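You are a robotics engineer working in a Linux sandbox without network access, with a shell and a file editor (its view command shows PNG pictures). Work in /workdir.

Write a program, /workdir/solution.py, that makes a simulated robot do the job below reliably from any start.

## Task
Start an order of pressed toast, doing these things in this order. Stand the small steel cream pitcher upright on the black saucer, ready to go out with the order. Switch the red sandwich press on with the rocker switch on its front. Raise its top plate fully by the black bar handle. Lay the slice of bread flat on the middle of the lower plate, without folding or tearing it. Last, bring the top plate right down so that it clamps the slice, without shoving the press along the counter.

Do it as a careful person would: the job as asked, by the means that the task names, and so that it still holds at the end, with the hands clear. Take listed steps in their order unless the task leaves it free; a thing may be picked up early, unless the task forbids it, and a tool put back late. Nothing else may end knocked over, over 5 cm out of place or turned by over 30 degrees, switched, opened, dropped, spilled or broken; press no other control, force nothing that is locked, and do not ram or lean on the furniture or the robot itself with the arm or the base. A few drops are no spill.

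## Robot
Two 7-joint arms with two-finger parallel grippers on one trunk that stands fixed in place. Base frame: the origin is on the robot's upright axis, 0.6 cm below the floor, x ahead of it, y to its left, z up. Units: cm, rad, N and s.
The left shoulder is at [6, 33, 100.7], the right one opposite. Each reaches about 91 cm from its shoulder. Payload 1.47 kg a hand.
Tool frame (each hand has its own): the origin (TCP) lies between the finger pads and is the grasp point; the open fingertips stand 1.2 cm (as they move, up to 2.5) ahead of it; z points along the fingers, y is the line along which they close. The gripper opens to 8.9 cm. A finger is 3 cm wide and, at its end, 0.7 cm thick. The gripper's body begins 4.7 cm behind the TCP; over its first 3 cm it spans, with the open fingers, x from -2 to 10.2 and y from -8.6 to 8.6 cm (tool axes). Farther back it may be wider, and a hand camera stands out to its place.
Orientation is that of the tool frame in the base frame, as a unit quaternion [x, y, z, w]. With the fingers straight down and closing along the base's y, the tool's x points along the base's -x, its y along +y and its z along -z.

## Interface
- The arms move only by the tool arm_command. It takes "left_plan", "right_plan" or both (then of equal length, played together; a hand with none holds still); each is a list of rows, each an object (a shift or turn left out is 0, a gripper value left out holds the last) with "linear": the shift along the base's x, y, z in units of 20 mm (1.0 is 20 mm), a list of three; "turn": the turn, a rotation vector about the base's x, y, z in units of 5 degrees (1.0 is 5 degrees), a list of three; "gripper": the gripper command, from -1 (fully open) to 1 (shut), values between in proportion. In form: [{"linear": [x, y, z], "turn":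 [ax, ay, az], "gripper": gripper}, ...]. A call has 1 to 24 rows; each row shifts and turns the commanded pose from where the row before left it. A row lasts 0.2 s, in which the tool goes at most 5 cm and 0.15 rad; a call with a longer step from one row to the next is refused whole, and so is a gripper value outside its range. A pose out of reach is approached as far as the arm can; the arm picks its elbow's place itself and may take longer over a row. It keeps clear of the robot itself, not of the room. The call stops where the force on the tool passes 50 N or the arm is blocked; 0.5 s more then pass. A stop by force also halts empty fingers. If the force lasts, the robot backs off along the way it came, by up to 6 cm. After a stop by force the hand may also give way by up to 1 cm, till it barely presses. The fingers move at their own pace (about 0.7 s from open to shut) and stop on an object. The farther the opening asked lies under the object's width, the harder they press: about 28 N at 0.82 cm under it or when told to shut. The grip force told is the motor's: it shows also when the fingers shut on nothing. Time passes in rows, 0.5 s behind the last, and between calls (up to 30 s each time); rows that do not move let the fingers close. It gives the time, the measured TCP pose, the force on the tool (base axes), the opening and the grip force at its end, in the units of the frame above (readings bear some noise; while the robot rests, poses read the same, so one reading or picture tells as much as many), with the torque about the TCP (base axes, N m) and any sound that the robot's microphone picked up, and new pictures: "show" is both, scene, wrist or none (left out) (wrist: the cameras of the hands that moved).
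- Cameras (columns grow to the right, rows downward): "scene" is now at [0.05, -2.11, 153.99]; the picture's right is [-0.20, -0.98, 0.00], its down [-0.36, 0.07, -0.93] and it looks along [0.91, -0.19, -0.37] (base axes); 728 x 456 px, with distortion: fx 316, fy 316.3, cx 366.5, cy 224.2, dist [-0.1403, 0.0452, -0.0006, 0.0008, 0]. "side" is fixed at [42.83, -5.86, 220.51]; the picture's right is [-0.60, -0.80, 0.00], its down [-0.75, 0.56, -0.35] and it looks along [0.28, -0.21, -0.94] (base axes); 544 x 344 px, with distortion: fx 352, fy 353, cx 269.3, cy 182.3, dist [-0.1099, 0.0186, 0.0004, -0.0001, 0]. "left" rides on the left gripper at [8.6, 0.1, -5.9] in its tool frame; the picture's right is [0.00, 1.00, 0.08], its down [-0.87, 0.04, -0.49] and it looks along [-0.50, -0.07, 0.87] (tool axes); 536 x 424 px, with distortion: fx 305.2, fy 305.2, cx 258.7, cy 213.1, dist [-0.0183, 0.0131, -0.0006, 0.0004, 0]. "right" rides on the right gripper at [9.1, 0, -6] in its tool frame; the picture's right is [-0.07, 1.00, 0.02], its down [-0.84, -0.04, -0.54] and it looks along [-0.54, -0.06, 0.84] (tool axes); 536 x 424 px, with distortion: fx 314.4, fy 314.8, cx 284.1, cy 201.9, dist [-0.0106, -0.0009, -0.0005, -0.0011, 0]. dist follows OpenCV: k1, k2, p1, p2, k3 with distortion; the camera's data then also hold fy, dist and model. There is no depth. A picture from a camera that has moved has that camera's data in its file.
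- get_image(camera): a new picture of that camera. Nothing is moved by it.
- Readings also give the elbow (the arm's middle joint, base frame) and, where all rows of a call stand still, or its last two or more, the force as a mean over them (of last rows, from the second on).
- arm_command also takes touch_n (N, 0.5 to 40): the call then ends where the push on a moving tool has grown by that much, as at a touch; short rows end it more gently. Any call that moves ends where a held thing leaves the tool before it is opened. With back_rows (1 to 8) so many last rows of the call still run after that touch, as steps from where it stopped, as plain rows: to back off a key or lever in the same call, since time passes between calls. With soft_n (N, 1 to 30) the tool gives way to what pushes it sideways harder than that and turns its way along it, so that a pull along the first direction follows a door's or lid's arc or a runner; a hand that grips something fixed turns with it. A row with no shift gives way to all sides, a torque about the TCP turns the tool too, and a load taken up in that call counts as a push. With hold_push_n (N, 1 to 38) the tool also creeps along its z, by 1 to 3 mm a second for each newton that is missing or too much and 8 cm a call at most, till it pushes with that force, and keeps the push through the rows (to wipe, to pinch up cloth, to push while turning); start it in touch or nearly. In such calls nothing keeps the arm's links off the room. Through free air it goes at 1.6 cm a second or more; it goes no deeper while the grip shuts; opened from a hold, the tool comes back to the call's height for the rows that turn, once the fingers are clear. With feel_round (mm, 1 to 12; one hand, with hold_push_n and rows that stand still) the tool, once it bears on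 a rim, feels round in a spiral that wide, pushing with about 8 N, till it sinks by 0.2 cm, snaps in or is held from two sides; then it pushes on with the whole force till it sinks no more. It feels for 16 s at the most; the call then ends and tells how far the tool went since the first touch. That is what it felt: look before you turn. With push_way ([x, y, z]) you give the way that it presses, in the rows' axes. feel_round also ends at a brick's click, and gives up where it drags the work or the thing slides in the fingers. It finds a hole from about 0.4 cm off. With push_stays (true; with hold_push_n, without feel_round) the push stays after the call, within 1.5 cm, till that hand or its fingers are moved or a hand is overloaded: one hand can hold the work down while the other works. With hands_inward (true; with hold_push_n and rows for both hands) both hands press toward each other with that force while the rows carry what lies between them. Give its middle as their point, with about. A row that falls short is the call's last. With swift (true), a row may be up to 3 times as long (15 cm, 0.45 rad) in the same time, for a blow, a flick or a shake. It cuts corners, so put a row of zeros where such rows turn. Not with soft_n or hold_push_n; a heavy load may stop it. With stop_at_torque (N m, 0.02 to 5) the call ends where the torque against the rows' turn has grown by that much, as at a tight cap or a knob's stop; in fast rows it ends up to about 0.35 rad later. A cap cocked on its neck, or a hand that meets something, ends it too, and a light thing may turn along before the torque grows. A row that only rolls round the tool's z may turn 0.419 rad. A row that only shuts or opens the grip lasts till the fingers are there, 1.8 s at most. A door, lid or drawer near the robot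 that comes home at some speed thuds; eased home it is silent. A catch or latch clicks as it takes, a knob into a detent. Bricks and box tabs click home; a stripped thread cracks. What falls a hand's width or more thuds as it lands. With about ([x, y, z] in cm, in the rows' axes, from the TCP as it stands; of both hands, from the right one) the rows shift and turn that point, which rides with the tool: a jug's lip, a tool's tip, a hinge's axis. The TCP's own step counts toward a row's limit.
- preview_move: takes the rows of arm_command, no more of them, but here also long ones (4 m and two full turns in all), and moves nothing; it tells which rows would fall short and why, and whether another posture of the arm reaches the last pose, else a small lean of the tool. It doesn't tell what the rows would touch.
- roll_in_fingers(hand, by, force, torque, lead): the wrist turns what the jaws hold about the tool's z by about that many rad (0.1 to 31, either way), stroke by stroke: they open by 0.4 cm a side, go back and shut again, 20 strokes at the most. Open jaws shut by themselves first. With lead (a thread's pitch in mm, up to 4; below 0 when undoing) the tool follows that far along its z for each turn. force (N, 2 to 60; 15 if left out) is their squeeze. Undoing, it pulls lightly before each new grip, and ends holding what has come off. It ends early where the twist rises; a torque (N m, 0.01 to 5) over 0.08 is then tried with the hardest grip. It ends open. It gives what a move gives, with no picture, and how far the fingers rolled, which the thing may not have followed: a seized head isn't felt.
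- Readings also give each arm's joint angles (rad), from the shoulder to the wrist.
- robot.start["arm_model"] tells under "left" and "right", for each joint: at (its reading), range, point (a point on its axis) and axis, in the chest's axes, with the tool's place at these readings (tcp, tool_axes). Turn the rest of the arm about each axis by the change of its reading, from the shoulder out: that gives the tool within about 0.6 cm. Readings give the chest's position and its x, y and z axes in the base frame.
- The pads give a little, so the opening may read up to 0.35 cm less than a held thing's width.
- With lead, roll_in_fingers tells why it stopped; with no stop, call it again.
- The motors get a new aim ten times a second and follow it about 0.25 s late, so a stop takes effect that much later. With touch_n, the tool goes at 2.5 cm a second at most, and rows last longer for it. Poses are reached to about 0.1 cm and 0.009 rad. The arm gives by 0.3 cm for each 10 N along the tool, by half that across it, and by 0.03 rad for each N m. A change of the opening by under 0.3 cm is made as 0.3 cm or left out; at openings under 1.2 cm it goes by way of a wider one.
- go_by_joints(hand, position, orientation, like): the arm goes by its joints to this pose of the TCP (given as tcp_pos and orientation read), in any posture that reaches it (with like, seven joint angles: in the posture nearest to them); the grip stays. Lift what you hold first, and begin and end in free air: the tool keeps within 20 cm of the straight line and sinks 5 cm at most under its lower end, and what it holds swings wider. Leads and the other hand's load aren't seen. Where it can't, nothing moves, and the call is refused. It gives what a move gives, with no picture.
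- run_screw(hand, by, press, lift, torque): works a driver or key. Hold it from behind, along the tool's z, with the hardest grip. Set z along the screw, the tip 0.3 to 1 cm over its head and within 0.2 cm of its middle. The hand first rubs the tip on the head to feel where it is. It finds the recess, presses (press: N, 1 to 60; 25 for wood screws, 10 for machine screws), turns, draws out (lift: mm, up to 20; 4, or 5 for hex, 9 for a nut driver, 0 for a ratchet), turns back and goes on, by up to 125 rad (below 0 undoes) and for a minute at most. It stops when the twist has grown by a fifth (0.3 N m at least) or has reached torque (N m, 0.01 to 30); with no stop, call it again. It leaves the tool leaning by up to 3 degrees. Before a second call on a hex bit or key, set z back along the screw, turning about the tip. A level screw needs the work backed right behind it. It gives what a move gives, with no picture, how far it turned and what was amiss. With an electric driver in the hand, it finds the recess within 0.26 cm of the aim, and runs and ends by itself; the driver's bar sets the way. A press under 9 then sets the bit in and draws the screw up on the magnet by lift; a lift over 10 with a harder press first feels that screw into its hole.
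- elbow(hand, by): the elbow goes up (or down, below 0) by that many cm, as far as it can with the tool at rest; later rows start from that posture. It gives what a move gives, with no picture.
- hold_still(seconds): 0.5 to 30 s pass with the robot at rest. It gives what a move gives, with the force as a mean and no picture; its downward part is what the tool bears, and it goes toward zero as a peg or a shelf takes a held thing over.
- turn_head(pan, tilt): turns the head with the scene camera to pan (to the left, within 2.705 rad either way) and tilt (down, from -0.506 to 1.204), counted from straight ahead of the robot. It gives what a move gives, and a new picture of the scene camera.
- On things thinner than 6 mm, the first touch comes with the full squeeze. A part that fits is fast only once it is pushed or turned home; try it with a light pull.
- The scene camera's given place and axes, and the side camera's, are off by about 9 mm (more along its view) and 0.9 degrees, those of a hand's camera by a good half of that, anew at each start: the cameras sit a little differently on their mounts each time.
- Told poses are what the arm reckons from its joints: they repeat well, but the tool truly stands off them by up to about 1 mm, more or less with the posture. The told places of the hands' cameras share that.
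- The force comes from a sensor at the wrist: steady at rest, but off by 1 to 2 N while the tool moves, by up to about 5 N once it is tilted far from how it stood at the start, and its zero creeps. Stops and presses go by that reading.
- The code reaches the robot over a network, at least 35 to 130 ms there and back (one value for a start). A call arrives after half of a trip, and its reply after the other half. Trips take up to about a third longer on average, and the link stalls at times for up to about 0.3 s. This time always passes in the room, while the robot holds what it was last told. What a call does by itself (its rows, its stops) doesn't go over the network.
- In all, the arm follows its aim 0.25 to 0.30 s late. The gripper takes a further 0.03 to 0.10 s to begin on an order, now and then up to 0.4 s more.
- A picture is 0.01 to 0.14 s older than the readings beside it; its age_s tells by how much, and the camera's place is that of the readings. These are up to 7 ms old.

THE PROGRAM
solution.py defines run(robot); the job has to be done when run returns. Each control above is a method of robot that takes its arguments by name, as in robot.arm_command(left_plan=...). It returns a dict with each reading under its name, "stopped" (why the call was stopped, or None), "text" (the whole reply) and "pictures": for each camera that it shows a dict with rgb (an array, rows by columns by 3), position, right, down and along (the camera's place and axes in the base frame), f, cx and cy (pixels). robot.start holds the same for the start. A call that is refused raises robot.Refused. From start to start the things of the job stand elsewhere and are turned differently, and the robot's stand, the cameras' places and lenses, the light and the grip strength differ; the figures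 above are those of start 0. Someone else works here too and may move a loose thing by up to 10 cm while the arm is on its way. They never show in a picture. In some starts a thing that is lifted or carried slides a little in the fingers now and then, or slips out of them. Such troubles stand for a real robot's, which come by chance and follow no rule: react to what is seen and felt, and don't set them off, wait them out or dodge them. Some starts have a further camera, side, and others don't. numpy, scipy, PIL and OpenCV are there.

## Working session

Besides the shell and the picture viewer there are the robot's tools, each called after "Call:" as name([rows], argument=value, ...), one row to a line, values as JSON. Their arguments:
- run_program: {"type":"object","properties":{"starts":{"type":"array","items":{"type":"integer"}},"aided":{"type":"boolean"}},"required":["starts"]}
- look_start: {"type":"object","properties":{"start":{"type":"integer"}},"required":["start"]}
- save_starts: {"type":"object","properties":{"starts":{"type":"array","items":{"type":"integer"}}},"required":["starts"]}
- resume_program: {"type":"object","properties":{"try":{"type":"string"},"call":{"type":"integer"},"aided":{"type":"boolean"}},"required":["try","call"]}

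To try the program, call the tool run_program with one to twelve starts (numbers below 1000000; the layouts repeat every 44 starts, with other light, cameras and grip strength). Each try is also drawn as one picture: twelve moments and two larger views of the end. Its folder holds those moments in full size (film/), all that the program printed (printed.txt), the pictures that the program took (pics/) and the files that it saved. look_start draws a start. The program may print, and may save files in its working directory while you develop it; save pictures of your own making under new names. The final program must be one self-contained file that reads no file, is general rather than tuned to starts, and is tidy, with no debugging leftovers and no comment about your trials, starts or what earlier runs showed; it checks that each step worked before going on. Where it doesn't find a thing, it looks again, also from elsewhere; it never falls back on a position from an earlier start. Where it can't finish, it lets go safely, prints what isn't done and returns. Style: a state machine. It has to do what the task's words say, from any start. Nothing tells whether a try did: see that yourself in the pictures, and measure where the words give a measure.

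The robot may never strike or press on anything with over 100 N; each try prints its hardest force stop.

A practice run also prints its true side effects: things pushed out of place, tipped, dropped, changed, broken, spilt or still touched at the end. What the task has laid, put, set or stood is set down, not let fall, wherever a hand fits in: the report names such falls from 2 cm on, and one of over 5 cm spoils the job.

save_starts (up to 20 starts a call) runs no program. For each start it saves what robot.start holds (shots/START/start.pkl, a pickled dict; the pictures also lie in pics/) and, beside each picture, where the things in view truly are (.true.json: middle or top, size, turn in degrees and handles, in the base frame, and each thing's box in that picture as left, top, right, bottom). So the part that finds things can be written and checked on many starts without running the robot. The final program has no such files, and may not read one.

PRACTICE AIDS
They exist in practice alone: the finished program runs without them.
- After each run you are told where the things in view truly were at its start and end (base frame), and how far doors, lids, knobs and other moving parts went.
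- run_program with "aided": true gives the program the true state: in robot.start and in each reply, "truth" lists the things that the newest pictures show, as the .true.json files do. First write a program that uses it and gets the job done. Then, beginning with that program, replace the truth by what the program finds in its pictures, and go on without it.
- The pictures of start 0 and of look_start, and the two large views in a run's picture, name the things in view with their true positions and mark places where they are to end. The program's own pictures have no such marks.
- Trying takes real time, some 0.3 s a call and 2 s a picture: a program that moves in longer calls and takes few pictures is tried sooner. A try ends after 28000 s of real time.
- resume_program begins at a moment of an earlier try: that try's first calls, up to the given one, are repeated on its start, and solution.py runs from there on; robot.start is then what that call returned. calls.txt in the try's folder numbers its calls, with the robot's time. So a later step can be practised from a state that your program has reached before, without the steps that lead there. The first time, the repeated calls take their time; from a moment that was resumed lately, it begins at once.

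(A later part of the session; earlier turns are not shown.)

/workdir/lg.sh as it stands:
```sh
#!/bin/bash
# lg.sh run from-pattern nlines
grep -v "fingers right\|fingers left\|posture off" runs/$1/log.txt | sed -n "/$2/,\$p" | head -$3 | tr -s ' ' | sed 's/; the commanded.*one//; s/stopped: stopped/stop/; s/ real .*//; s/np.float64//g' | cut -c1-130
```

Call:
run_program(starts=[163,200,149,76,182,95,63,88,52,77], aided=true)

```text
start 163: the program ran to its end; ended at 285 s after 150 calls; force stops 0; side effects: none; picture: runs/048_start163/film.png
truly, at the start (base frame, cm): cream pitcher middle [71.0, 14.4, 95.5], turned 99.0 degrees; saucer middle [51.3, 32.0, 92.0], turned 99.0 degrees; sandwich press switch middle [49.7, -22.7, 93.7], turned to -7.0 degrees (shut -7.0, open 7.0); sandwich press plate middle [60.2, -10.9, 100.3], turned to -0.0 degrees (shut 0.0, open 100.0); slice of bread middle [50.0, 13.4, 91.6]; sugar pourer middle [32.5, -56.6, 141.1], turned -158.0 degrees; sugar pourer middle [23.6, -55.8, 141.1], turned -177.0 degrees; grape bin lid middle [26.5, -64.0, 117.5], turned to -0.0 degrees (shut 0.0, open 85.0); sugar pourer middle [15.1, -55.4, 141.1], turned 141.0 degrees; sugar pourer lid middle [32.5, -56.6, 147.1], turned to -0.0 degrees (shut 0.0, open 100.0); bowl middle [47.3, -39.6, 93.3], turned 127.0 degrees; sugar pourer lid middle [23.6, -55.7, 147.1], turned to -0.0 degrees (shut 0.0, open 100.0); berry bin lid middle [15.3, -63.3, 117.5], turned to -0.0 degrees (shut 0.0, open 85.0); sugar pourer middle [32.0, -65.8, 141.1], turned 164.0 degrees; sugar pourer lid middle [15.2, -55.3, 147.1], turned to -0.0 degrees (shut 0.0, open 100.0); sugar pourer middle [23.3, -65.4, 141.1], turned -175.0 degrees
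truly, at the end (base frame, cm): cream pitcher middle [50.9, 33.8, 96.4], turned 100.0 degrees; saucer middle [51.3, 32.0, 92.0], turned 99.0 degrees; sandwich press plate middle [60.3, -10.9, 100.7], turned to 1.8 degrees (shut 0.0, open 100.0); slice of bread middle [59.9, -10.8, 97.4]; oat ring knob middle [71.3, -37.3, 117.5], turned to 0.0 degrees (shut 0.0, open 300.0); corn flake knob middle [69.9, -57.3, 117.5], turned to 0.0 degrees (shut 0.0, open 300.0); sugar pourer middle [32.5, -56.6, 141.1], turned -158.0 degrees; oat ring hopper lid middle [82.8, -38.1, 152.8], turned 86.0 degrees; sugar pourer lid middle [32.5, -56.6, 147.1], turned to -0.0 degrees (shut 0.0, open 100.0); rice puffs box middle [89.7, 25.6, 156.5], turned -94.0 degrees; bowl middle [47.3, -39.6, 93.3], turned 127.0 degrees; sugar pourer middle [32.0, -65.8, 141.1], turned 164.0 degrees; sugar pourer middle [23.6, -55.8, 141.1], turned -177.0 degrees; rice puffs box middle [89.0, 15.1, 156.5], turned -94.0 degrees; bran flakes box middle [90.5, 36.0, 156.5], turned -94.0 degrees; sugar pourer lid middle [23.6, -55.7, 147.1], turned to -0.0 degrees (shut 0.0, open 100.0)
truly, parts that move: sandwich press switch turns from -7 (shut) to 7 (open) degrees: -7 at the start, -7 to 7 on the way, 7 at the end; sandwich press plate turns from 0 (shut) to 100 (open) degrees: -0 at the start, -0 to 100 on the way, 1.8 at the end; grape bin lid turns from 0 (shut) to 85 (open) degrees: -0 at the start, -0 to -0 on the way, -0 at the end; sugar pourer lid turns from 0 (shut) to 100 (open) degrees: -0 at the start, -0 to -0 on the way, -0 at the end; sugar pourer lid turns from 0 (shut) to 100 (open) degrees: -0 at the start, -0 to -0 on the way, -0 at the end; berry bin lid turns from 0 (shut) to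 85 (open) degrees: -0 at the start, -0 to -0 on the way, -0 at the end; sugar pourer lid turns from 0 (shut) to 100 (open) degrees: -0 at the start, -0 to -0 on the way, -0 at the end; oat ring knob turns from 0 (shut) to 300 (open) degrees: 0 at the start, 0 to 0 on the way, 0 at the end
Done: the pitcher is on the saucer, and the press is on and shut on the slice.

start 200: the program ran to its end; ended at 329 s after 181 calls; force stops 0; side effects: none; picture: runs/048_start200/film.png
truly, at the start (base frame, cm): cream pitcher middle [72.2, -41.4, 96.7], turned 49.0 degrees; saucer middle [79.0, -18.4, 93.3], turned 49.0 degrees; sandwich press plate middle [49.1, -53.4, 101.5], turned to -0.0 degrees (shut 0.0, open 100.0); slice of bread middle [55.8, -27.9, 92.9]
truly, at the end (base frame, cm): cream pitcher middle [80.1, -17.2, 97.6], turned 54.0 degrees; saucer middle [79.0, -18.4, 93.3], turned 49.0 degrees; sandwich press switch middle [33.8, -57.4, 95.0], turned to 7.0 degrees (shut -7.0, open 7.0); sandwich press plate middle [49.2, -53.4, 102.0], turned to 1.8 degrees (shut 0.0, open 100.0); slice of bread middle [49.1, -53.7, 98.7]
truly, parts that move: sandwich press plate turns from 0 (shut) to 100 (open) degrees: -0 at the start, -0 to 100 on the way, 1.8 at the end; sandwich press switch turns from -7 (shut) to 7 (open) degrees: -7 at the start, -7 to 7 on the way, 7 at the end; soup drawer slides from 0 (shut) to 340 (open) mm: 0 at the start, 0 to 0 on the way, 0 at the end; soup kettle heat dial turns from 210 (shut) to 0 (open) degrees: 210 at the start, 210 to 210 on the way, 210 at the end; waffle drawer slides from 0 (shut) to 340 (open) mm: 40.2 at the start, 40.2 to 40.2 on the way, 40.2 at the end; oat ring knob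 turns from 0 (shut) to 300 (open) degrees: 0 at the start, 0 to 0 on the way, 0 at the end; cereal drawer slides from 0 (shut) to 340 (open) mm: 0 at the start, 0 to 0 on the way, 0 at the end
lay_slice: stopped in row 8 (right hand): the held thing left the tool; the commanded pose is now the measured one
check_slice: the hand's camera does not find the slice
Done: the pitcher is on the saucer, and the press is on and shut on the slice.

start 149: the program ran to its end; ended at 281 s after 144 calls; force stops 0; side effects: none; picture: runs/048_start149/film.png
truly, at the start (base frame, cm): cream pitcher middle [72.8, 19.9, 96.8], turned 92.0 degrees; saucer middle [61.0, 42.4, 93.4], turned -163.0 degrees; sandwich press switch middle [50.2, -16.1, 95.1], turned to -7.0 degrees (shut -7.0, open 7.0); sandwich press plate middle [61.0, -4.5, 101.6], turned to -0.0 degrees (shut 0.0, open 100.0); slice of bread middle [59.9, 21.2, 92.9]; sugar pourer middle [25.2, -54.6, 142.8], turned -180.0 degrees; sugar pourer middle [34.0, -55.9, 142.8], turned -161.0 degrees; grape bin lid middle [27.7, -63.0, 118.8], turned to -0.0 degrees (shut 0.0, open 85.0); sugar pourer middle [16.7, -53.7, 142.8], turned 138.0 degrees; sugar pourer lid middle [25.2, -54.6, 149.2], turned to -0.0 degrees (shut 0.0, open 100.0); sugar pourer lid middle [34.0, -55.8, 149.2], turned to -0.0 degrees (shut 0.0, open 100.0); grape jelly portion middle [27.2, -67.0, 112.2], turned 176.0 degrees; bowl middle [54.6, -30.8, 94.7], turned 160.0 degrees; sugar pourer middle [7.7, -52.6, 142.8], turned 168.0 degrees; sugar pourer middle [33.0, -65.0, 142.8], turned 161.0 degrees; sugar pourer middle [24.4, -64.2, 142.8], turned -178.0 degrees
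truly, at the end (base frame, cm): cream pitcher middle [61.0, 44.2, 97.7], turned 93.0 degrees; saucer middle [61.0, 42.4, 93.4], turned -163.0 degrees; sandwich press switch middle [50.2, -16.1, 95.0], turned to 7.0 degrees (shut -7.0, open 7.0); sandwich press plate middle [61.1, -4.5, 102.0], turned to 1.8 degrees (shut 0.0, open 100.0); slice of bread middle [61.3, -4.4, 98.7]; second sandwich press plate top [61.6, -4.5, 98.1], turned -87.0 degrees; oat ring knob middle [73.7, -38.5, 118.8], turned to 0.0 degrees (shut 0.0, open 300.0); corn flake knob middle [71.3, -58.4, 118.8], turned to 0.0 degrees (shut 0.0, open 300.0); sugar pourer middle [34.0, -55.9, 142.8], turned -161.0 degrees; sugar pourer lid middle [34.0, -55.8, 149.2], turned to -0.0 degrees (shut 0.0, open 100.0); oat ring hopper lid middle [85.2, -39.9, 154.1], turned 83.0 degrees; bowl middle [54.6, -30.8, 94.7], turned 160.0 degrees; sugar pourer middle [25.2, -54.6, 142.8], turned -180.0 degrees; sugar pourer middle [33.0, -65.0, 142.8], turned 161.0 degrees; sugar pourer lid middle [25.2, -54.6, 149.2], turned to -0.0 degrees (shut 0.0, open 100.0); corn flake hopper lid middle [82.8, -59.8, 154.1], turned 83.0 degrees
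truly, parts that move: sandwich press switch turns from -7 (shut) to 7 (open) degrees: -7 at the start, -7 to 7 on the way, 7 at the end; sandwich press plate turns from 0 (shut) to 100 (open) degrees: -0 at the start, -0 to 100 on the way, 1.8 at the end; grape bin lid turns from 0 (shut) to 85 (open) degrees: -0 at the start, -0 to -0 on the way, -0 at the end; sugar pourer lid turns from 0 (shut) to 100 (open) degrees: -0 at the start, -0 to -0 on the way, -0 at the end; sugar pourer lid turns from 0 (shut) to 100 (open) degrees: -0 at the start, -0 to -0 on the way, -0 at the end; oat ring knob turns from 0 (shut) to 300 (open) degrees: 0 at the start, 0 to 0 on the way, 0 at the end; corn flake knob turns from 0 (shut) to 300 (open) degrees: 0 at the start, 0 to 0 on the way, 0 at the end; soup kettle heat dial turns from 210 (shut) to 0 (open) degrees: 210 at the start, 210 to 210 on the way, 210 at the end
Done: the pitcher is on the saucer, and the press is on and shut on the slice.

start 76: the program ran to its end; ended at 288 s after 144 calls; force stops 0; side effects: none; picture: runs/048_start76/film.png
truly, at the start (base frame, cm): cream pitcher middle [76.4, 8.3, 95.1], turned 100.0 degrees; saucer middle [65.2, 32.0, 91.7], turned -99.0 degrees; sandwich press switch middle [61.3, -30.3, 93.4], turned to -7.0 degrees (shut -7.0, open 7.0); sandwich press plate middle [68.9, -16.4, 99.9], turned to -0.0 degrees (shut 0.0, open 100.0); slice of bread middle [62.9, 13.6, 91.2]; sugar pourer middle [37.9, -70.5, 140.6], turned -174.0 degrees; bowl middle [60.2, -47.5, 93.0], turned 164.0 degrees; sugar pourer middle [46.8, -70.8, 140.6], turned -155.0 degrees
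truly, at the end (base frame, cm): cream pitcher middle [65.4, 33.7, 96.0], turned 100.0 degrees; saucer middle [65.2, 32.0, 91.7], turned -99.0 degrees; sandwich press plate middle [69.0, -16.4, 100.3], turned to 1.7 degrees (shut 0.0, open 100.0); slice of bread middle [68.7, -16.6, 97.1]
truly, parts that move: sandwich press switch turns from -7 (shut) to 7 (open) degrees: -7 at the start, -7 to 7 on the way, 7 at the end; sandwich press plate turns from 0 (shut) to 100 (open) degrees: -0 at the start, -0 to 100 on the way, 1.7 at the end; soup kettle heat dial turns from 210 (shut) to 0 (open) degrees: 210 at the start, 210 to 210 on the way, 210 at the end; soup drawer slides from 0 (shut) to 340 (open) mm: 0 at the start, 0 to 0 on the way, 0 at the end; waffle drawer slides from 0 (shut) to 340 (open) mm: 0 at the start, 0 to 0 on the way, 0 at the end; oat ring knob turns from 0 (shut) to 300 (open) degrees: 0 at the start, 0 to 0 on the way, 0 at the end; corn flake knob turns from 0 (shut) to 300 (open) degrees: 0 at the start, 0 to 0 on the way, 0 at the end; cereal drawer slides from 0 (shut) to 340 (open) mm: 0 at the start, 0 to 0 on the way, 0 at the end
Done: the pitcher is on the saucer, and the press is on and shut on the slice.

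start 182: the program ran to its end; ended at 205 s after 114 calls; force stops 0; side effects: none; picture: runs/048_start182/film.png
truly, at the start (base frame, cm): cream pitcher middle [57.0, 18.0, 95.2], turned 91.0 degrees; saucer middle [45.0, 35.7, 91.8], turned -95.0 degrees; sandwich press switch middle [42.3, -20.5, 93.7], turned to -7.0 degrees (shut -7.0, open 7.0); sandwich press plate middle [52.5, -8.4, 100.1], turned to -0.0 degrees (shut 0.0, open 100.0); slice of bread middle [39.3, 16.9, 91.4]; sugar pourer middle [29.1, -55.3, 140.9], turned -150.0 degrees; sugar pourer middle [20.2, -55.8, 140.9], turned -169.0 degrees; oat ring knob middle [64.8, -30.7, 117.2], turned to 0.0 degrees (shut 0.0, open 300.0); soup kettle lid middle [75.8, 29.2, 123.2], turned -54.0 degrees; sugar pourer lid middle [29.1, -55.2, 147.0], turned to -0.0 degrees (shut 0.0, open 100.0); bowl middle [49.4, -38.1, 93.1], turned -138.0 degrees; sugar pourer lid middle [20.2, -55.7, 147.0], turned to -0.0 degrees (shut 0.0, open 100.0); soup kettle heat dial middle [61.7, 18.9, 95.9], turned to 210.0 degrees (shut 210.0, open 0.0); sugar pourer middle [11.7, -56.5, 140.9], turned 149.0 degrees; berry bin lid middle [13.0, -64.3, 117.2], turned to -0.0 degrees (shut 0.0, open 85.0); corn flake knob middle [66.2, -50.7, 117.2], turned to 0.0 degrees (shut 0.0, open 300.0)
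truly, at the end (base frame, cm): cream pitcher middle [45.6, 37.1, 96.1], turned 89.0 degrees; saucer middle [45.0, 35.7, 91.8], turned -95.0 degrees; sandwich press plate middle [53.1, -7.2, 100.1], turned to -0.0 degrees (shut 0.0, open 100.0); slice of bread middle [39.3, 16.9, 91.4]; oat ring knob middle [64.8, -30.7, 117.2], turned to 0.0 degrees (shut 0.0, open 300.0); bowl middle [49.4, -38.1, 93.1], turned -138.0 degrees; corn flake knob middle [66.2, -50.7, 117.2], turned to 0.0 degrees (shut 0.0, open 300.0); sandwich press middle [55.4, -6.8, 94.2], turned -80.0 degrees; cereal drawer middle [48.0, -38.5, 75.4], slid to 3.2 (shut 0.0, open 34.0)
truly, parts that move: sandwich press switch turns from -7 (shut) to 7 (open) degrees: -7 at the start, -7 to 7 on the way, 7 at the end; sandwich press plate turns from 0 (shut) to 100 (open) degrees: -0 at the start, -0 to -0 on the way, -0 at the end; oat ring knob turns from 0 (shut) to 300 (open) degrees: 0 at the start, 0 to 0 on the way, 0 at the end; sugar pourer lid turns from 0 (shut) to 100 (open) degrees: -0 at the start, -0 to -0 on the way, -0 at the end; sugar pourer lid turns from 0 (shut) to 100 (open) degrees: -0 at the start, -0 to -0 on the way, -0 at the end; soup kettle heat dial turns from 210 (shut) to 0 (open) degrees: 210 at the start, 210 to 210 on the way, 210 at the end; berry bin lid turns from 0 (shut) to 85 (open) degrees: -0 at the start, -0 to -0 on the way, -0 at the end; corn flake knob turns from 0 (shut) to 300 (open) degrees: 0 at the start, 0 to 0 on the way, 0 at the end
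switch_on: the fingers touched nothing
check_raised: the arm has no clear way back
check_raised: the arm has no clear way back
check_raised: the arm has no clear way back

start 95: the program ran to its end; ended at 270 s after 138 calls; force stops 0; side effects: none; picture: runs/048_start95/film.png
truly, at the start (base frame, cm): cream pitcher middle [73.3, 15.1, 96.7], turned 74.0 degrees; saucer middle [56.0, 35.9, 93.3], turned -176.0 degrees; sandwich press switch middle [52.4, -24.0, 95.0], turned to -7.0 degrees (shut -7.0, open 7.0); sandwich press plate middle [61.5, -11.1, 101.5], turned to -0.0 degrees (shut 0.0, open 100.0); slice of bread middle [52.8, 16.7, 92.9]; sugar pourer middle [32.9, -55.8, 142.9], turned -159.0 degrees; sugar pourer middle [24.0, -54.8, 142.9], turned -178.0 degrees; grape bin lid middle [26.7, -63.3, 120.8], turned to 15.6 degrees (shut 0.0, open 85.0); grape jelly portion middle [26.9, -61.6, 112.2], turned -2.0 degrees; sugar pourer middle [15.5, -54.1, 142.9], turned 140.0 degrees; berry bin lid middle [15.5, -62.2, 120.3], turned to 11.6 degrees (shut 0.0, open 85.0); bowl middle [52.9, -42.4, 94.6], turned 104.0 degrees; sugar pourer middle [6.4, -53.3, 142.9], turned 169.0 degrees; oat ring knob middle [72.0, -37.2, 118.8], turned to 0.0 degrees (shut 0.0, open 300.0); orange bin lid middle [4.4, -61.0, 118.8], turned to -0.0 degrees (shut 0.0, open 85.0); orange marmalade portion middle [4.5, -59.6, 112.2], turned 176.0 degrees
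truly, at the end (base frame, cm): cream pitcher middle [56.2, 37.0, 97.6], turned 69.0 degrees; saucer middle [56.0, 35.8, 93.3], turned -176.0 degrees; sandwich press plate middle [61.6, -11.1, 102.0], turned to 1.8 degrees (shut 0.0, open 100.0); slice of bread middle [61.6, -11.0, 98.7]; oat ring knob middle [72.0, -37.2, 118.8], turned to 0.0 degrees (shut 0.0, open 300.0); sugar pourer middle [32.9, -55.8, 142.9], turned -159.0 degrees; corn flake knob middle [70.2, -57.1, 118.8], turned to 0.0 degrees (shut 0.0, open 300.0); oat ring hopper lid middle [83.6, -38.2, 154.0], turned 85.0 degrees; sugar pourer middle [24.0, -54.8, 142.9], turned -178.0 degrees; corn flake hopper lid middle [81.8, -58.2, 154.0], turned 85.0 degrees; rice puffs box middle [91.8, 25.3, 157.7], turned -95.0 degrees; rice puffs box middle [90.8, 14.8, 157.7], turned -95.0 degrees; bran flakes box middle [92.7, 35.7, 157.7], turned -95.0 degrees; grape bin lid middle [26.7, -63.3, 120.8], turned to 15.6 degrees (shut 0.0, open 85.0); sugar pourer middle [15.5, -54.1, 142.9], turned 140.0 degrees; bowl middle [52.9, -42.4, 94.6], turned 104.0 degrees
truly, parts that move: sandwich press switch turns from -7 (shut) to 7 (open) degrees: -7 at the start, -7 to 7 on the way, 7 at the end; sandwich press plate turns from 0 (shut) to 100 (open) degrees: -0 at the start, -0 to 100 on the way, 1.8 at the end; grape bin lid turns from 0 (shut) to 85 (open) degrees: 15.6 at the start, 15.6 to 15.6 on the way, 15.6 at the end; berry bin lid turns from 0 (shut) to 85 (open) degrees: 11.6 at the start, 11.6 to 11.6 on the way, 11.6 at the end; oat ring knob turns from 0 (shut) to 300 (open) degrees: 0 at the start, 0 to 0 on the way, 0 at the end; orange bin lid turns from 0 (shut) to 85 (open) degrees: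 -0 at the start, -0 to -0 on the way, -0 at the end; corn flake knob turns from 0 (shut) to 300 (open) degrees: 0 at the start, 0 to 0 on the way, 0 at the end; soup drawer slides from 0 (shut) to 340 (open) mm: 67.6 at the start, 67.6 to 67.6 on the way, 67.6 at the end
Done: the pitcher is on the saucer, and the press is on and shut on the slice.

start 63: the program ran to its end; ended at 103 s after 55 calls; force stops 0; side effects: none; picture: runs/048_start63/film.png
truly, at the start (base frame, cm): cream pitcher middle [64.9, 39.5, 96.9], turned 112.0 degrees; saucer middle [40.0, 39.8, 93.5], turned -58.0 degrees; sandwich press plate middle [75.1, 17.2, 101.7], turned to -0.0 degrees (shut 0.0, open 100.0); slice of bread middle [51.8, 28.6, 93.0]; batter cup middle [35.6, 66.0, 97.9], turned -54.0 degrees
truly, at the end (base frame, cm): cream pitcher middle [39.5, 41.6, 97.8], turned 111.0 degrees; saucer middle [40.0, 39.8, 93.5], turned -58.0 degrees; sandwich press switch middle [75.1, 1.3, 95.2], turned to -7.0 degrees (shut -7.0, open 7.0); sandwich press plate middle [75.1, 17.2, 101.7], turned to -0.0 degrees (shut 0.0, open 100.0); slice of bread middle [51.8, 28.6, 93.0]; bowl middle [84.4, -11.0, 94.8], turned -154.0 degrees; sandwich press middle [76.7, 18.8, 95.7], turned -44.0 degrees; soup spoon middle [72.8, 17.2, 74.1], turned -138.0 degrees; soup spoon middle [68.8, 21.7, 74.1], turned -138.0 degrees; cereal drawer middle [102.3, -18.9, 77.1], slid to 0.0 (shut 0.0, open 34.0); soup drawer middle [57.4, 23.5, 77.1], slid to 6.1 (shut 0.0, open 34.0); soup spoon middle [65.1, 26.2, 74.1], turned -139.0 degrees; oat ring knob middle [108.7, -4.7, 118.9], turned to 0.0 degrees (shut 0.0, open 300.0)
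truly, parts that move: sandwich press plate turns from 0 (shut) to 100 (open) degrees: -0 at the start, -0 to -0 on the way, -0 at the end; berry bin lid turns from 0 (shut) to 85 (open) degrees: -0 at the start, -0 to -0 on the way, -0 at the end; orange bin lid turns from 0 (shut) to 85 (open) degrees: -0 at the start, -0 to -0 on the way, -0 at the end; sandwich press switch turns from -7 (shut) to 7 (open) degrees: -7 at the start, -7 to -6.6 on the way, -7 at the end; soup kettle heat dial turns from 210 (shut) to 0 (open) degrees: 210 at the start, 210 to 210 on the way, 210 at the end; soup drawer slides from 0 (shut) to 340 (open) mm: 61 at the start, 61 to 61 on the way, 61 at the end; waffle drawer slides from 0 (shut) to 340 (open) mm: 0 at the start, 0 to 0 on the way, 0 at the end; cereal drawer slides from 0 (shut) to 340 (open) mm: 0 at the start, 0 to 0 on the way, 0 at the end
switch_on: the hand's camera does not find the press
switch_on: the hand's camera does not find the press
switch_on: the hand's camera does not find the press
switch_on: the hand met something short of the rocker

start 88: the program ran to its end; ended at 262 s after 149 calls; force stops 0; side effects: none; picture: runs/048_start88/film.png
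truly, at the start (base frame, cm): cream pitcher middle [82.3, -12.5, 96.5], turned 81.0 degrees; saucer middle [68.0, 5.8, 93.1], turned -33.0 degrees; sandwich press switch middle [62.8, -49.0, 94.8], turned to -7.0 degrees (shut -7.0, open 7.0); sandwich press plate middle [74.3, -38.0, 101.3], turned to -0.0 degrees (shut 0.0, open 100.0); slice of bread middle [68.5, -13.2, 92.7]; batter cup middle [68.0, 24.6, 97.5], turned -96.0 degrees
truly, at the end (base frame, cm): cream pitcher middle [68.6, 7.2, 97.4], turned 79.0 degrees; saucer middle [68.0, 5.8, 93.1], turned -33.0 degrees; sandwich press switch middle [61.3, -48.9, 94.8], turned to 7.0 degrees (shut -7.0, open 7.0); sandwich press plate middle [72.8, -38.0, 101.8], turned to 1.7 degrees (shut 0.0, open 100.0); slice of bread middle [72.8, -37.8, 98.5]
truly, parts that move: sandwich press switch turns from -7 (shut) to 7 (open) degrees: -7 at the start, -7 to 7 on the way, 7 at the end; sandwich press plate turns from 0 (shut) to 100 (open) degrees: -0 at the start, -0 to 100 on the way, 1.7 at the end; oat ring knob turns from 0 (shut) to 300 (open) degrees: 0 at the start, 0 to 0 on the way, 0 at the end; soup kettle heat dial turns from 210 (shut) to 0 (open) degrees: 210 at the start, 210 to 210 on the way, 210 at the end; soup drawer slides from 0 (shut) to 340 (open) mm: 0 at the start, 0 to 0 on the way, 0 at the end; sugar pourer lid turns from 0 (shut) to 100 (open) degrees: -0 at the start, -0 to -0 on the way, -0 at the end; sugar pourer lid turns from 0 (shut) to 100 (open) degrees: -0 at the start, -0 to -0 on the way, -0 at the end; grape bin lid turns from 0 (shut) to 85 (open) degrees: 6.4 at the start, 6.4 to 6.4 on the way, 6.4 at the end
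Done: the pitcher is on the saucer, and the press is on and shut on the slice.

start 52: the program ran to its end; ended at 331 s after 178 calls; force stops 0; side effects: none; picture: runs/048_start52/film.png
truly, at the start (base frame, cm): cream pitcher middle [67.6, -44.4, 96.6], turned 58.0 degrees; saucer middle [71.8, -19.0, 93.2], turned 41.0 degrees; sandwich press plate middle [43.7, -56.4, 101.4], turned to -0.0 degrees (shut 0.0, open 100.0); slice of bread middle [53.7, -32.0, 92.8]
truly, at the end (base frame, cm): cream pitcher middle [72.2, -17.3, 97.5], turned 78.0 degrees; saucer middle [71.8, -19.0, 93.2], turned 41.0 degrees; sandwich press plate middle [43.8, -56.4, 101.8], turned to 1.8 degrees (shut 0.0, open 100.0); slice of bread middle [43.7, -56.7, 98.6]
truly, parts that move: sandwich press plate turns from 0 (shut) to 100 (open) degrees: -0 at the start, -0 to 100 on the way, 1.8 at the end; oat ring knob turns from 0 (shut) to 300 (open) degrees: 0 at the start, 0 to 0 on the way, 0 at the end; sandwich press switch turns from -7 (shut) to 7 (open) degrees: -7 at the start, -7 to 7 on the way, 7 at the end; soup drawer slides from 0 (shut) to 340 (open) mm: 0 at the start, 0 to 0 on the way, 0 at the end; soup kettle heat dial turns from 210 (shut) to 0 (open) degrees: 210 at the start, 210 to 210 on the way, 210 at the end; waffle drawer slides from 0 (shut) to 340 (open) mm: 25.9 at the start, 25.9 to 25.9 on the way, 25.9 at the end; cereal drawer slides from 0 (shut) to 340 (open) mm: 59.6 at the start, 59.6 to 59.6 on the way, 59.6 at the end; corn flake knob turns from 0 (shut) to 300 (open) degrees: 0 at the start, 0 to 0 on the way, 0 at the end
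move_pitcher: stopped in row 7 (right hand): the held thing left the tool; the commanded pose is now the measured one
move_pitcher: stopped in row 11 (right hand): the held thing left the tool; the commanded pose is now the measured one
Done: the pitcher is on the saucer, and the press is on and shut on the slice.

start 77: the program ran to its end; ended at 404 s after 213 calls; force stops 0; side effects: none; picture: runs/048_start77/film.png
truly, at the start (base frame, cm): cream pitcher middle [78.0, 21.2, 95.0], turned 86.0 degrees; saucer middle [65.1, 45.4, 91.6], turned 5.0 degrees; sandwich press switch middle [59.6, -15.3, 93.3], turned to -7.0 degrees (shut -7.0, open 7.0); sandwich press plate middle [70.8, -4.2, 99.8], turned to -0.0 degrees (shut 0.0, open 100.0); slice of bread middle [58.2, 19.8, 91.2]; sugar pourer middle [35.7, -67.8, 141.1], turned 151.0 degrees; sugar pourer middle [44.2, -66.8, 141.1], turned -167.0 degrees; sugar pourer middle [26.7, -68.8, 141.1], turned -179.0 degrees; sugar pourer middle [53.1, -66.0, 141.1], turned -148.0 degrees; sugar pourer lid middle [35.8, -67.7, 147.7], turned to -0.0 degrees (shut 0.0, open 100.0); sugar pourer middle [18.3, -69.5, 141.1], turned -178.0 degrees; berry bin lid middle [37.3, -75.6, 118.1], turned to 8.3 degrees (shut 0.0, open 85.0); sugar pourer lid middle [44.2, -66.7, 147.7], turned to -0.0 degrees (shut 0.0, open 100.0); sugar pourer lid middle [26.7, -68.7, 147.7], turned to -0.0 degrees (shut 0.0, open 100.0); batter cup middle [55.5, 58.1, 96.0], turned -164.0 degrees; orange bin lid middle [26.2, -76.9, 118.7], turned to 12.5 degrees (shut 0.0, open 85.0)
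truly, at the end (base frame, cm): cream pitcher middle [65.4, 46.9, 95.9], turned 79.0 degrees; saucer middle [65.1, 45.4, 91.6], turned 5.0 degrees; sandwich press switch middle [59.1, -15.6, 93.3], turned to 7.0 degrees (shut -7.0, open 7.0); sandwich press plate middle [70.2, -4.3, 100.3], turned to 1.9 degrees (shut 0.0, open 100.0); slice of bread middle [70.4, -4.3, 97.0]; second sandwich press plate top [70.8, -4.3, 96.3], turned -88.0 degrees
truly, parts that move: sandwich press switch turns from -7 (shut) to 7 (open) degrees: -7 at the start, -7 to 7 on the way, 7 at the end; sandwich press plate turns from 0 (shut) to 100 (open) degrees: -0 at the start, -0 to 100 on the way, 1.9 at the end; sugar pourer lid turns from 0 (shut) to 100 (open) degrees: -0 at the start, -0 to -0 on the way, -0 at the end; berry bin lid turns from 0 (shut) to 85 (open) degrees: 8.3 at the start, 8.3 to 8.3 on the way, 8.3 at the end; sugar pourer lid turns from 0 (shut) to 100 (open) degrees: -0 at the start, -0 to -0 on the way, -0 at the end; sugar pourer lid turns from 0 (shut) to 100 (open) degrees: -0 at the start, -0 to -0 on the way, -0 at the end; orange bin lid turns from 0 (shut) to 85 (open) degrees: 12.5 at the start, 12.5 to 12.5 on the way, 12.5 at the end; grape bin lid turns from 0 (shut) to 85 (open) degrees: -0 at the start, -0 to -0 on the way, -0 at the end
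move_pitcher: stopped in row 6 (left hand): the held thing left the tool; the commanded pose is now the measured one
check_raised: the arm has no clear way back
Done: the pitcher is on the saucer, and the press is on and shut on the slice.
```

```bash
cd /workdir && cat > sw.sh <<'E'
#!/bin/bash
for d in runs/$1*; do awk -v d=$(basename $d) '/^== switch_on/{on++} /^== check_raised/{on=9} on==1&&/chose.*\(.*,.*,.*\)/{split($0,a,"["); s=$3 a[2]} on==1&&/pushed/{n++; last=$0} on==1&&/lamp/{l=$2} on==1&&/click/{c++} END{print d,n,c,l,s,last}' $d/log.txt; done | tr -s ' '
E
chmod +x sw.sh; ./sw.sh 048
```

```text
048_start149 3 1 216.97557 4.21(-30, 5, 30)] pushed 0.6 [-4.89 0.35 1.8 ] [ 1.15 -0.05 -0.49]
048_start163 4 1 221.52731 5.76(-30, 5, 30)] pushed 0.8 [-11.64 7.46 11. ] [ 1.28 -0.06 -0.2 ]
048_start182 8 6.7267227 5.86(60, 25, -30)] pushed 0.8 [-5.2 -0.83 2.5 ] [ 2.26 -0.1 -0.66]
048_start200 1 1 200.1298 9.42(30, 35, -60)] pushed 0.2 [-0.6 0.24 -0.1 ] [ 1.43 -0.06 -0.22]
048_start52 1 187.0366 3.86(50, 20, -30)] 
048_start63 
048_start76 1 194.78745 6.96(30, 30, -60)] 
048_start77 2 1 204.03345 2.35(30, 10, -30)] pushed 0.4 [-4. 0.71 2.5 ] [ 1.41 -0.13 -0.24]
048_start88 2 1 167.64359 2.17(50, 5, -15)] pushed 0.4 [-9.6 -0.31 5. ] [ 0.74 -0.01 -0.24]
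048_start95 1 1 42.474663 8.07(40, 35, -45)] pushed 0.2 [-7.06 -0.13 3.1 ] [ 0.83 0.01 -0.2 ]
```

```bash
cd /workdir && ls && wc -l src/*.py && ./lg.sh 048_start182 . 70 | cut -c1-220
```

```text
X
__pycache__
dev
dry.py
ed.py
fake.py
ff.py
fin.sh
he.py
kf.py
kitchens.pkl
kn.py
last.sh
lg.sh
lib.py
mk.sh
mont.py
pf.py
pics
pm.py
resume.pkl
room.py
runs
shots
show.py
solution.py
src
src_v1
start0
sv.py
sw.sh
t.py
t10.py
t11.py
t12.py
t13.py
t14.py
t15.py
t2.py
t20.py
t21.py
t22.py
t23.py
t24.py
t25.py
t26.py
t27.py
t28.py
t29.py
t3.py
t30.py
t31.py
t32.py
t33.py
t34.py
t35.py
t4.py
t5.py
t6.py
t7.py
t8.py
t9.py
tab.py
tb.py
te.py
   88 src/a_geom.py
  103 src/b_arm.py
  127 src/c_world.py
  288 src/d_body.py
  160 src/e_view.py
  206 src/f_find.py
   43 src/g_eyes.py
  735 src/h_job.py
 1750 total
== survey call 0 t 0.0
 found press <[67.13 -7.6 89.47] 6.0> 0.65 err [ 0.63 -0.6 -1.28] 0.3
 found counter <[ 34.01 -23.82 89.47] 4.2> 0.98 
 merit 0.5568448795322426
 found kettle <[76.05 28.26 89.47] 205.2> 0.00 
 found bowl <[ 50.12 -38.82 89.47] -0.0> 0.97 err [ 0.72 -0.72 -1.23] 0.0
 POSTURE 8 8 [ 1.21 -1.24 -0.43 1.87 0. 1.27 0. ] [ 0.56 -0.26 0.06 0.03 -0.56 -0.15 0.43]
 LED off [ 0.56 -0.26 0.06 0.03 -0.56 -0.15 0.43]
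 rest left 0.87 14.1 18.1 [ 1.21 -1.24 -0.43 1.87 0. 1.27 0. ]
 rest right 2.33 5.8 6.4 [ 0.41 -0.11 0.25 1.34 0. 0.51 0. ]
== align call 5 t 13.9
 found press <[67.14 -7.64 89.32] 6.0> 0.63 err [ 0.64 -0.64 -1.43] 0.3
 found counter <[ 33.93 -23.86 89.32] 4.2> 0.98 
 merit 0.5247136173568578
 found kettle <[76.01 28.25 89.32] 204.2> 0.00 
 found bowl <[ 50.08 -38.9 89.32] -0.0> 0.96 err [ 0.68 -0.8 -1.38] 0.0
 chose right 0.21 [(0, 70)] [ 0.08 -0.88 0.49 2.3 0.07 0.97 0.45]
 found press <[66.7 -7.26 90.83] 5.3> 0.74 err [ 0.2 -0.26 0.08] -0.5
 found kettle <[76.04 28.52 90.83] 203.5> 0.00 
 found bowl <[ 49.23 -38.3 90.83] 0.0> 0.96 err [-0.17 -0.2 0.13] 0.0
== feel_counter call 8 t 20.8
 chose right 1.92 [(-12, 0, 50)] [ 0.65 -0.34 0.54 2.38 -0.63 0.83 -0.06]
 stop in row 11 (right hand): TOUCH [array([ 0.1, -0.2, 0. ])]
 stop in row 19 (right hand): TOUCH [array([-0.6, -0.1, -0.1])]
 felt 90.66459298068963 -0.1684830870101024 [-0.25 29.13 -0.78]
== check_pitcher call 17 t 42.2
 chose right 0.32 [(30, 70)] [ 0.54 0.04 0.53 1.76 -0.51 0.74 0.76]
 found saucer <[45.46 35.74 90.66] -0.0> 0.79 err [ 0.46 0.04 -0.04] 0.0
 found pitcher <[57.3 16.42 90.66] 93.0> 0.58 err [ 0.27 -0.03 -0.04] 2.0
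 dial <[76.04 28.52 90.83] 213.5> 1.1938274
== move_pitcher call 20 t 46.6
 chose right 5.55 [(54, 51, 8.2)] [ 0.17 0.33 0.63 1.75 -0.01 0.46 -0.3 ]
 found pitcher <[57.16 16.5 90.66] 87.0> 0.65 err [ 0.14 0.05 -0.04] -4.0
 found saucer <[45.07 35.78 90.66] 0.0> 0.47 err [ 0.07 0.08 -0.04] 0.0
 stop in row 19 (right hand): TOUCH [array([-0.1, 0. , -1.4])]
 sunk -0.17
== check_pitcher call 32 t 73.9
 chose right 0.39 [(45, 70)] [ 1.11 0.25 -0. 1.7 -0.37 0.5 0.52]
 found saucer <[45.29 35.87 90.66] 0.0> 0.64 err [ 0.29 0.17 -0.04] 0.0
 found pitcher <[45.8 35.68 91.56] 87.0> 0.58 err [ 0.23 0.13 -0.04] -2.0
 dial <[76.04 28.52 90.83] 171.5> 0.077485725
== switch_on call 36 t 79.0
 chose right 0.21 [(0, 70)] [ 0.1 -0.85 0.49 2.25 0.04 1.01 0.5 ]
 found press <[66.68 -7.24 90.66] 5.2> 0.69 err [ 0.18 -0.24 -0.09] -0.5
 chose right 5.86 [(60, 25, -30)] [-0.57 -0.58 0.01 2.84 1.16 1.39 -2.77]
 stop in row 11 (right hand): TOUCH [array([-1.1, 0. , 0.7])]
 pushed 0.2 [-2.61 0.04 0.8 ] [ 0.99 -0.06 -0.19]
 pushed 0.4 [-5.35 -0.32 1.3 ] [ 1.13 -0.1 -0.36]
 pushed 0.6 [-4.33 -1.21 2.3 ] [ 1.39 -0.07 -0.51]
 pushed 0.8 [-5.04 -1.35 2.7 ] [ 1.57 -0.04 -0.7 ]
 lamp 5.512596 0.0
 stop in row 18 (right hand): TOUCH [array([-1.2, 0.1, 0. ])]
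 pushed 0.2 [-5.54 -0.2 1.6 ] [ 1.66 -0.04 -0.18]
 pushed 0.4 [-4.78 -1.77 2.8 ] [ 1.86 -0.11 -0.28]
 pushed 0.6 [-5.03 -1.15 2.8 ] [ 2.12 -0.1 -0.47]
 pushed 0.8 [-5.2 -0.83 2.5 ] [ 2.26 -0.1 -0.66]
 lamp 6.7267227 0.0
switch_on: the fingers touched nothing
== switch_on call 64 t 128.1
 chose right 0.28 [(0, 70)] [ 0.1 -0.85 0.49 2.25 0.04 1.01 0.5 ]
 found press <[67.34 -5.99 90.66] 8.4> 0.65 err [ 0.24 -0.19 -0.09] -0.5
 chose right 5.38 [(50, 20, -30)] [-0.76 -0.62 0.17 2.93 1.34 1.45 -2.84]
 stop in row 12 (right hand): TOUCH [array([-1.1, 0.1, -0.1])]
 pushed 0.2 [-1.91 0.08 -0.1 ] [ 0.97 -0.14 -0.23]
 heard: click 78
 pushed 0.4 [-5.2 -0.95 1.3 ] [ 1.04 -0.13 -0.3 ]
 lamp 205.78651 0.0
== check_raised call 81 t 156.9
 plate 1.00 0.61 [0.61]
 chose right 0.19 [(0, 70)] [ 0.08 -0.83 0.51 2.23 0.04 1. 0.49]
```

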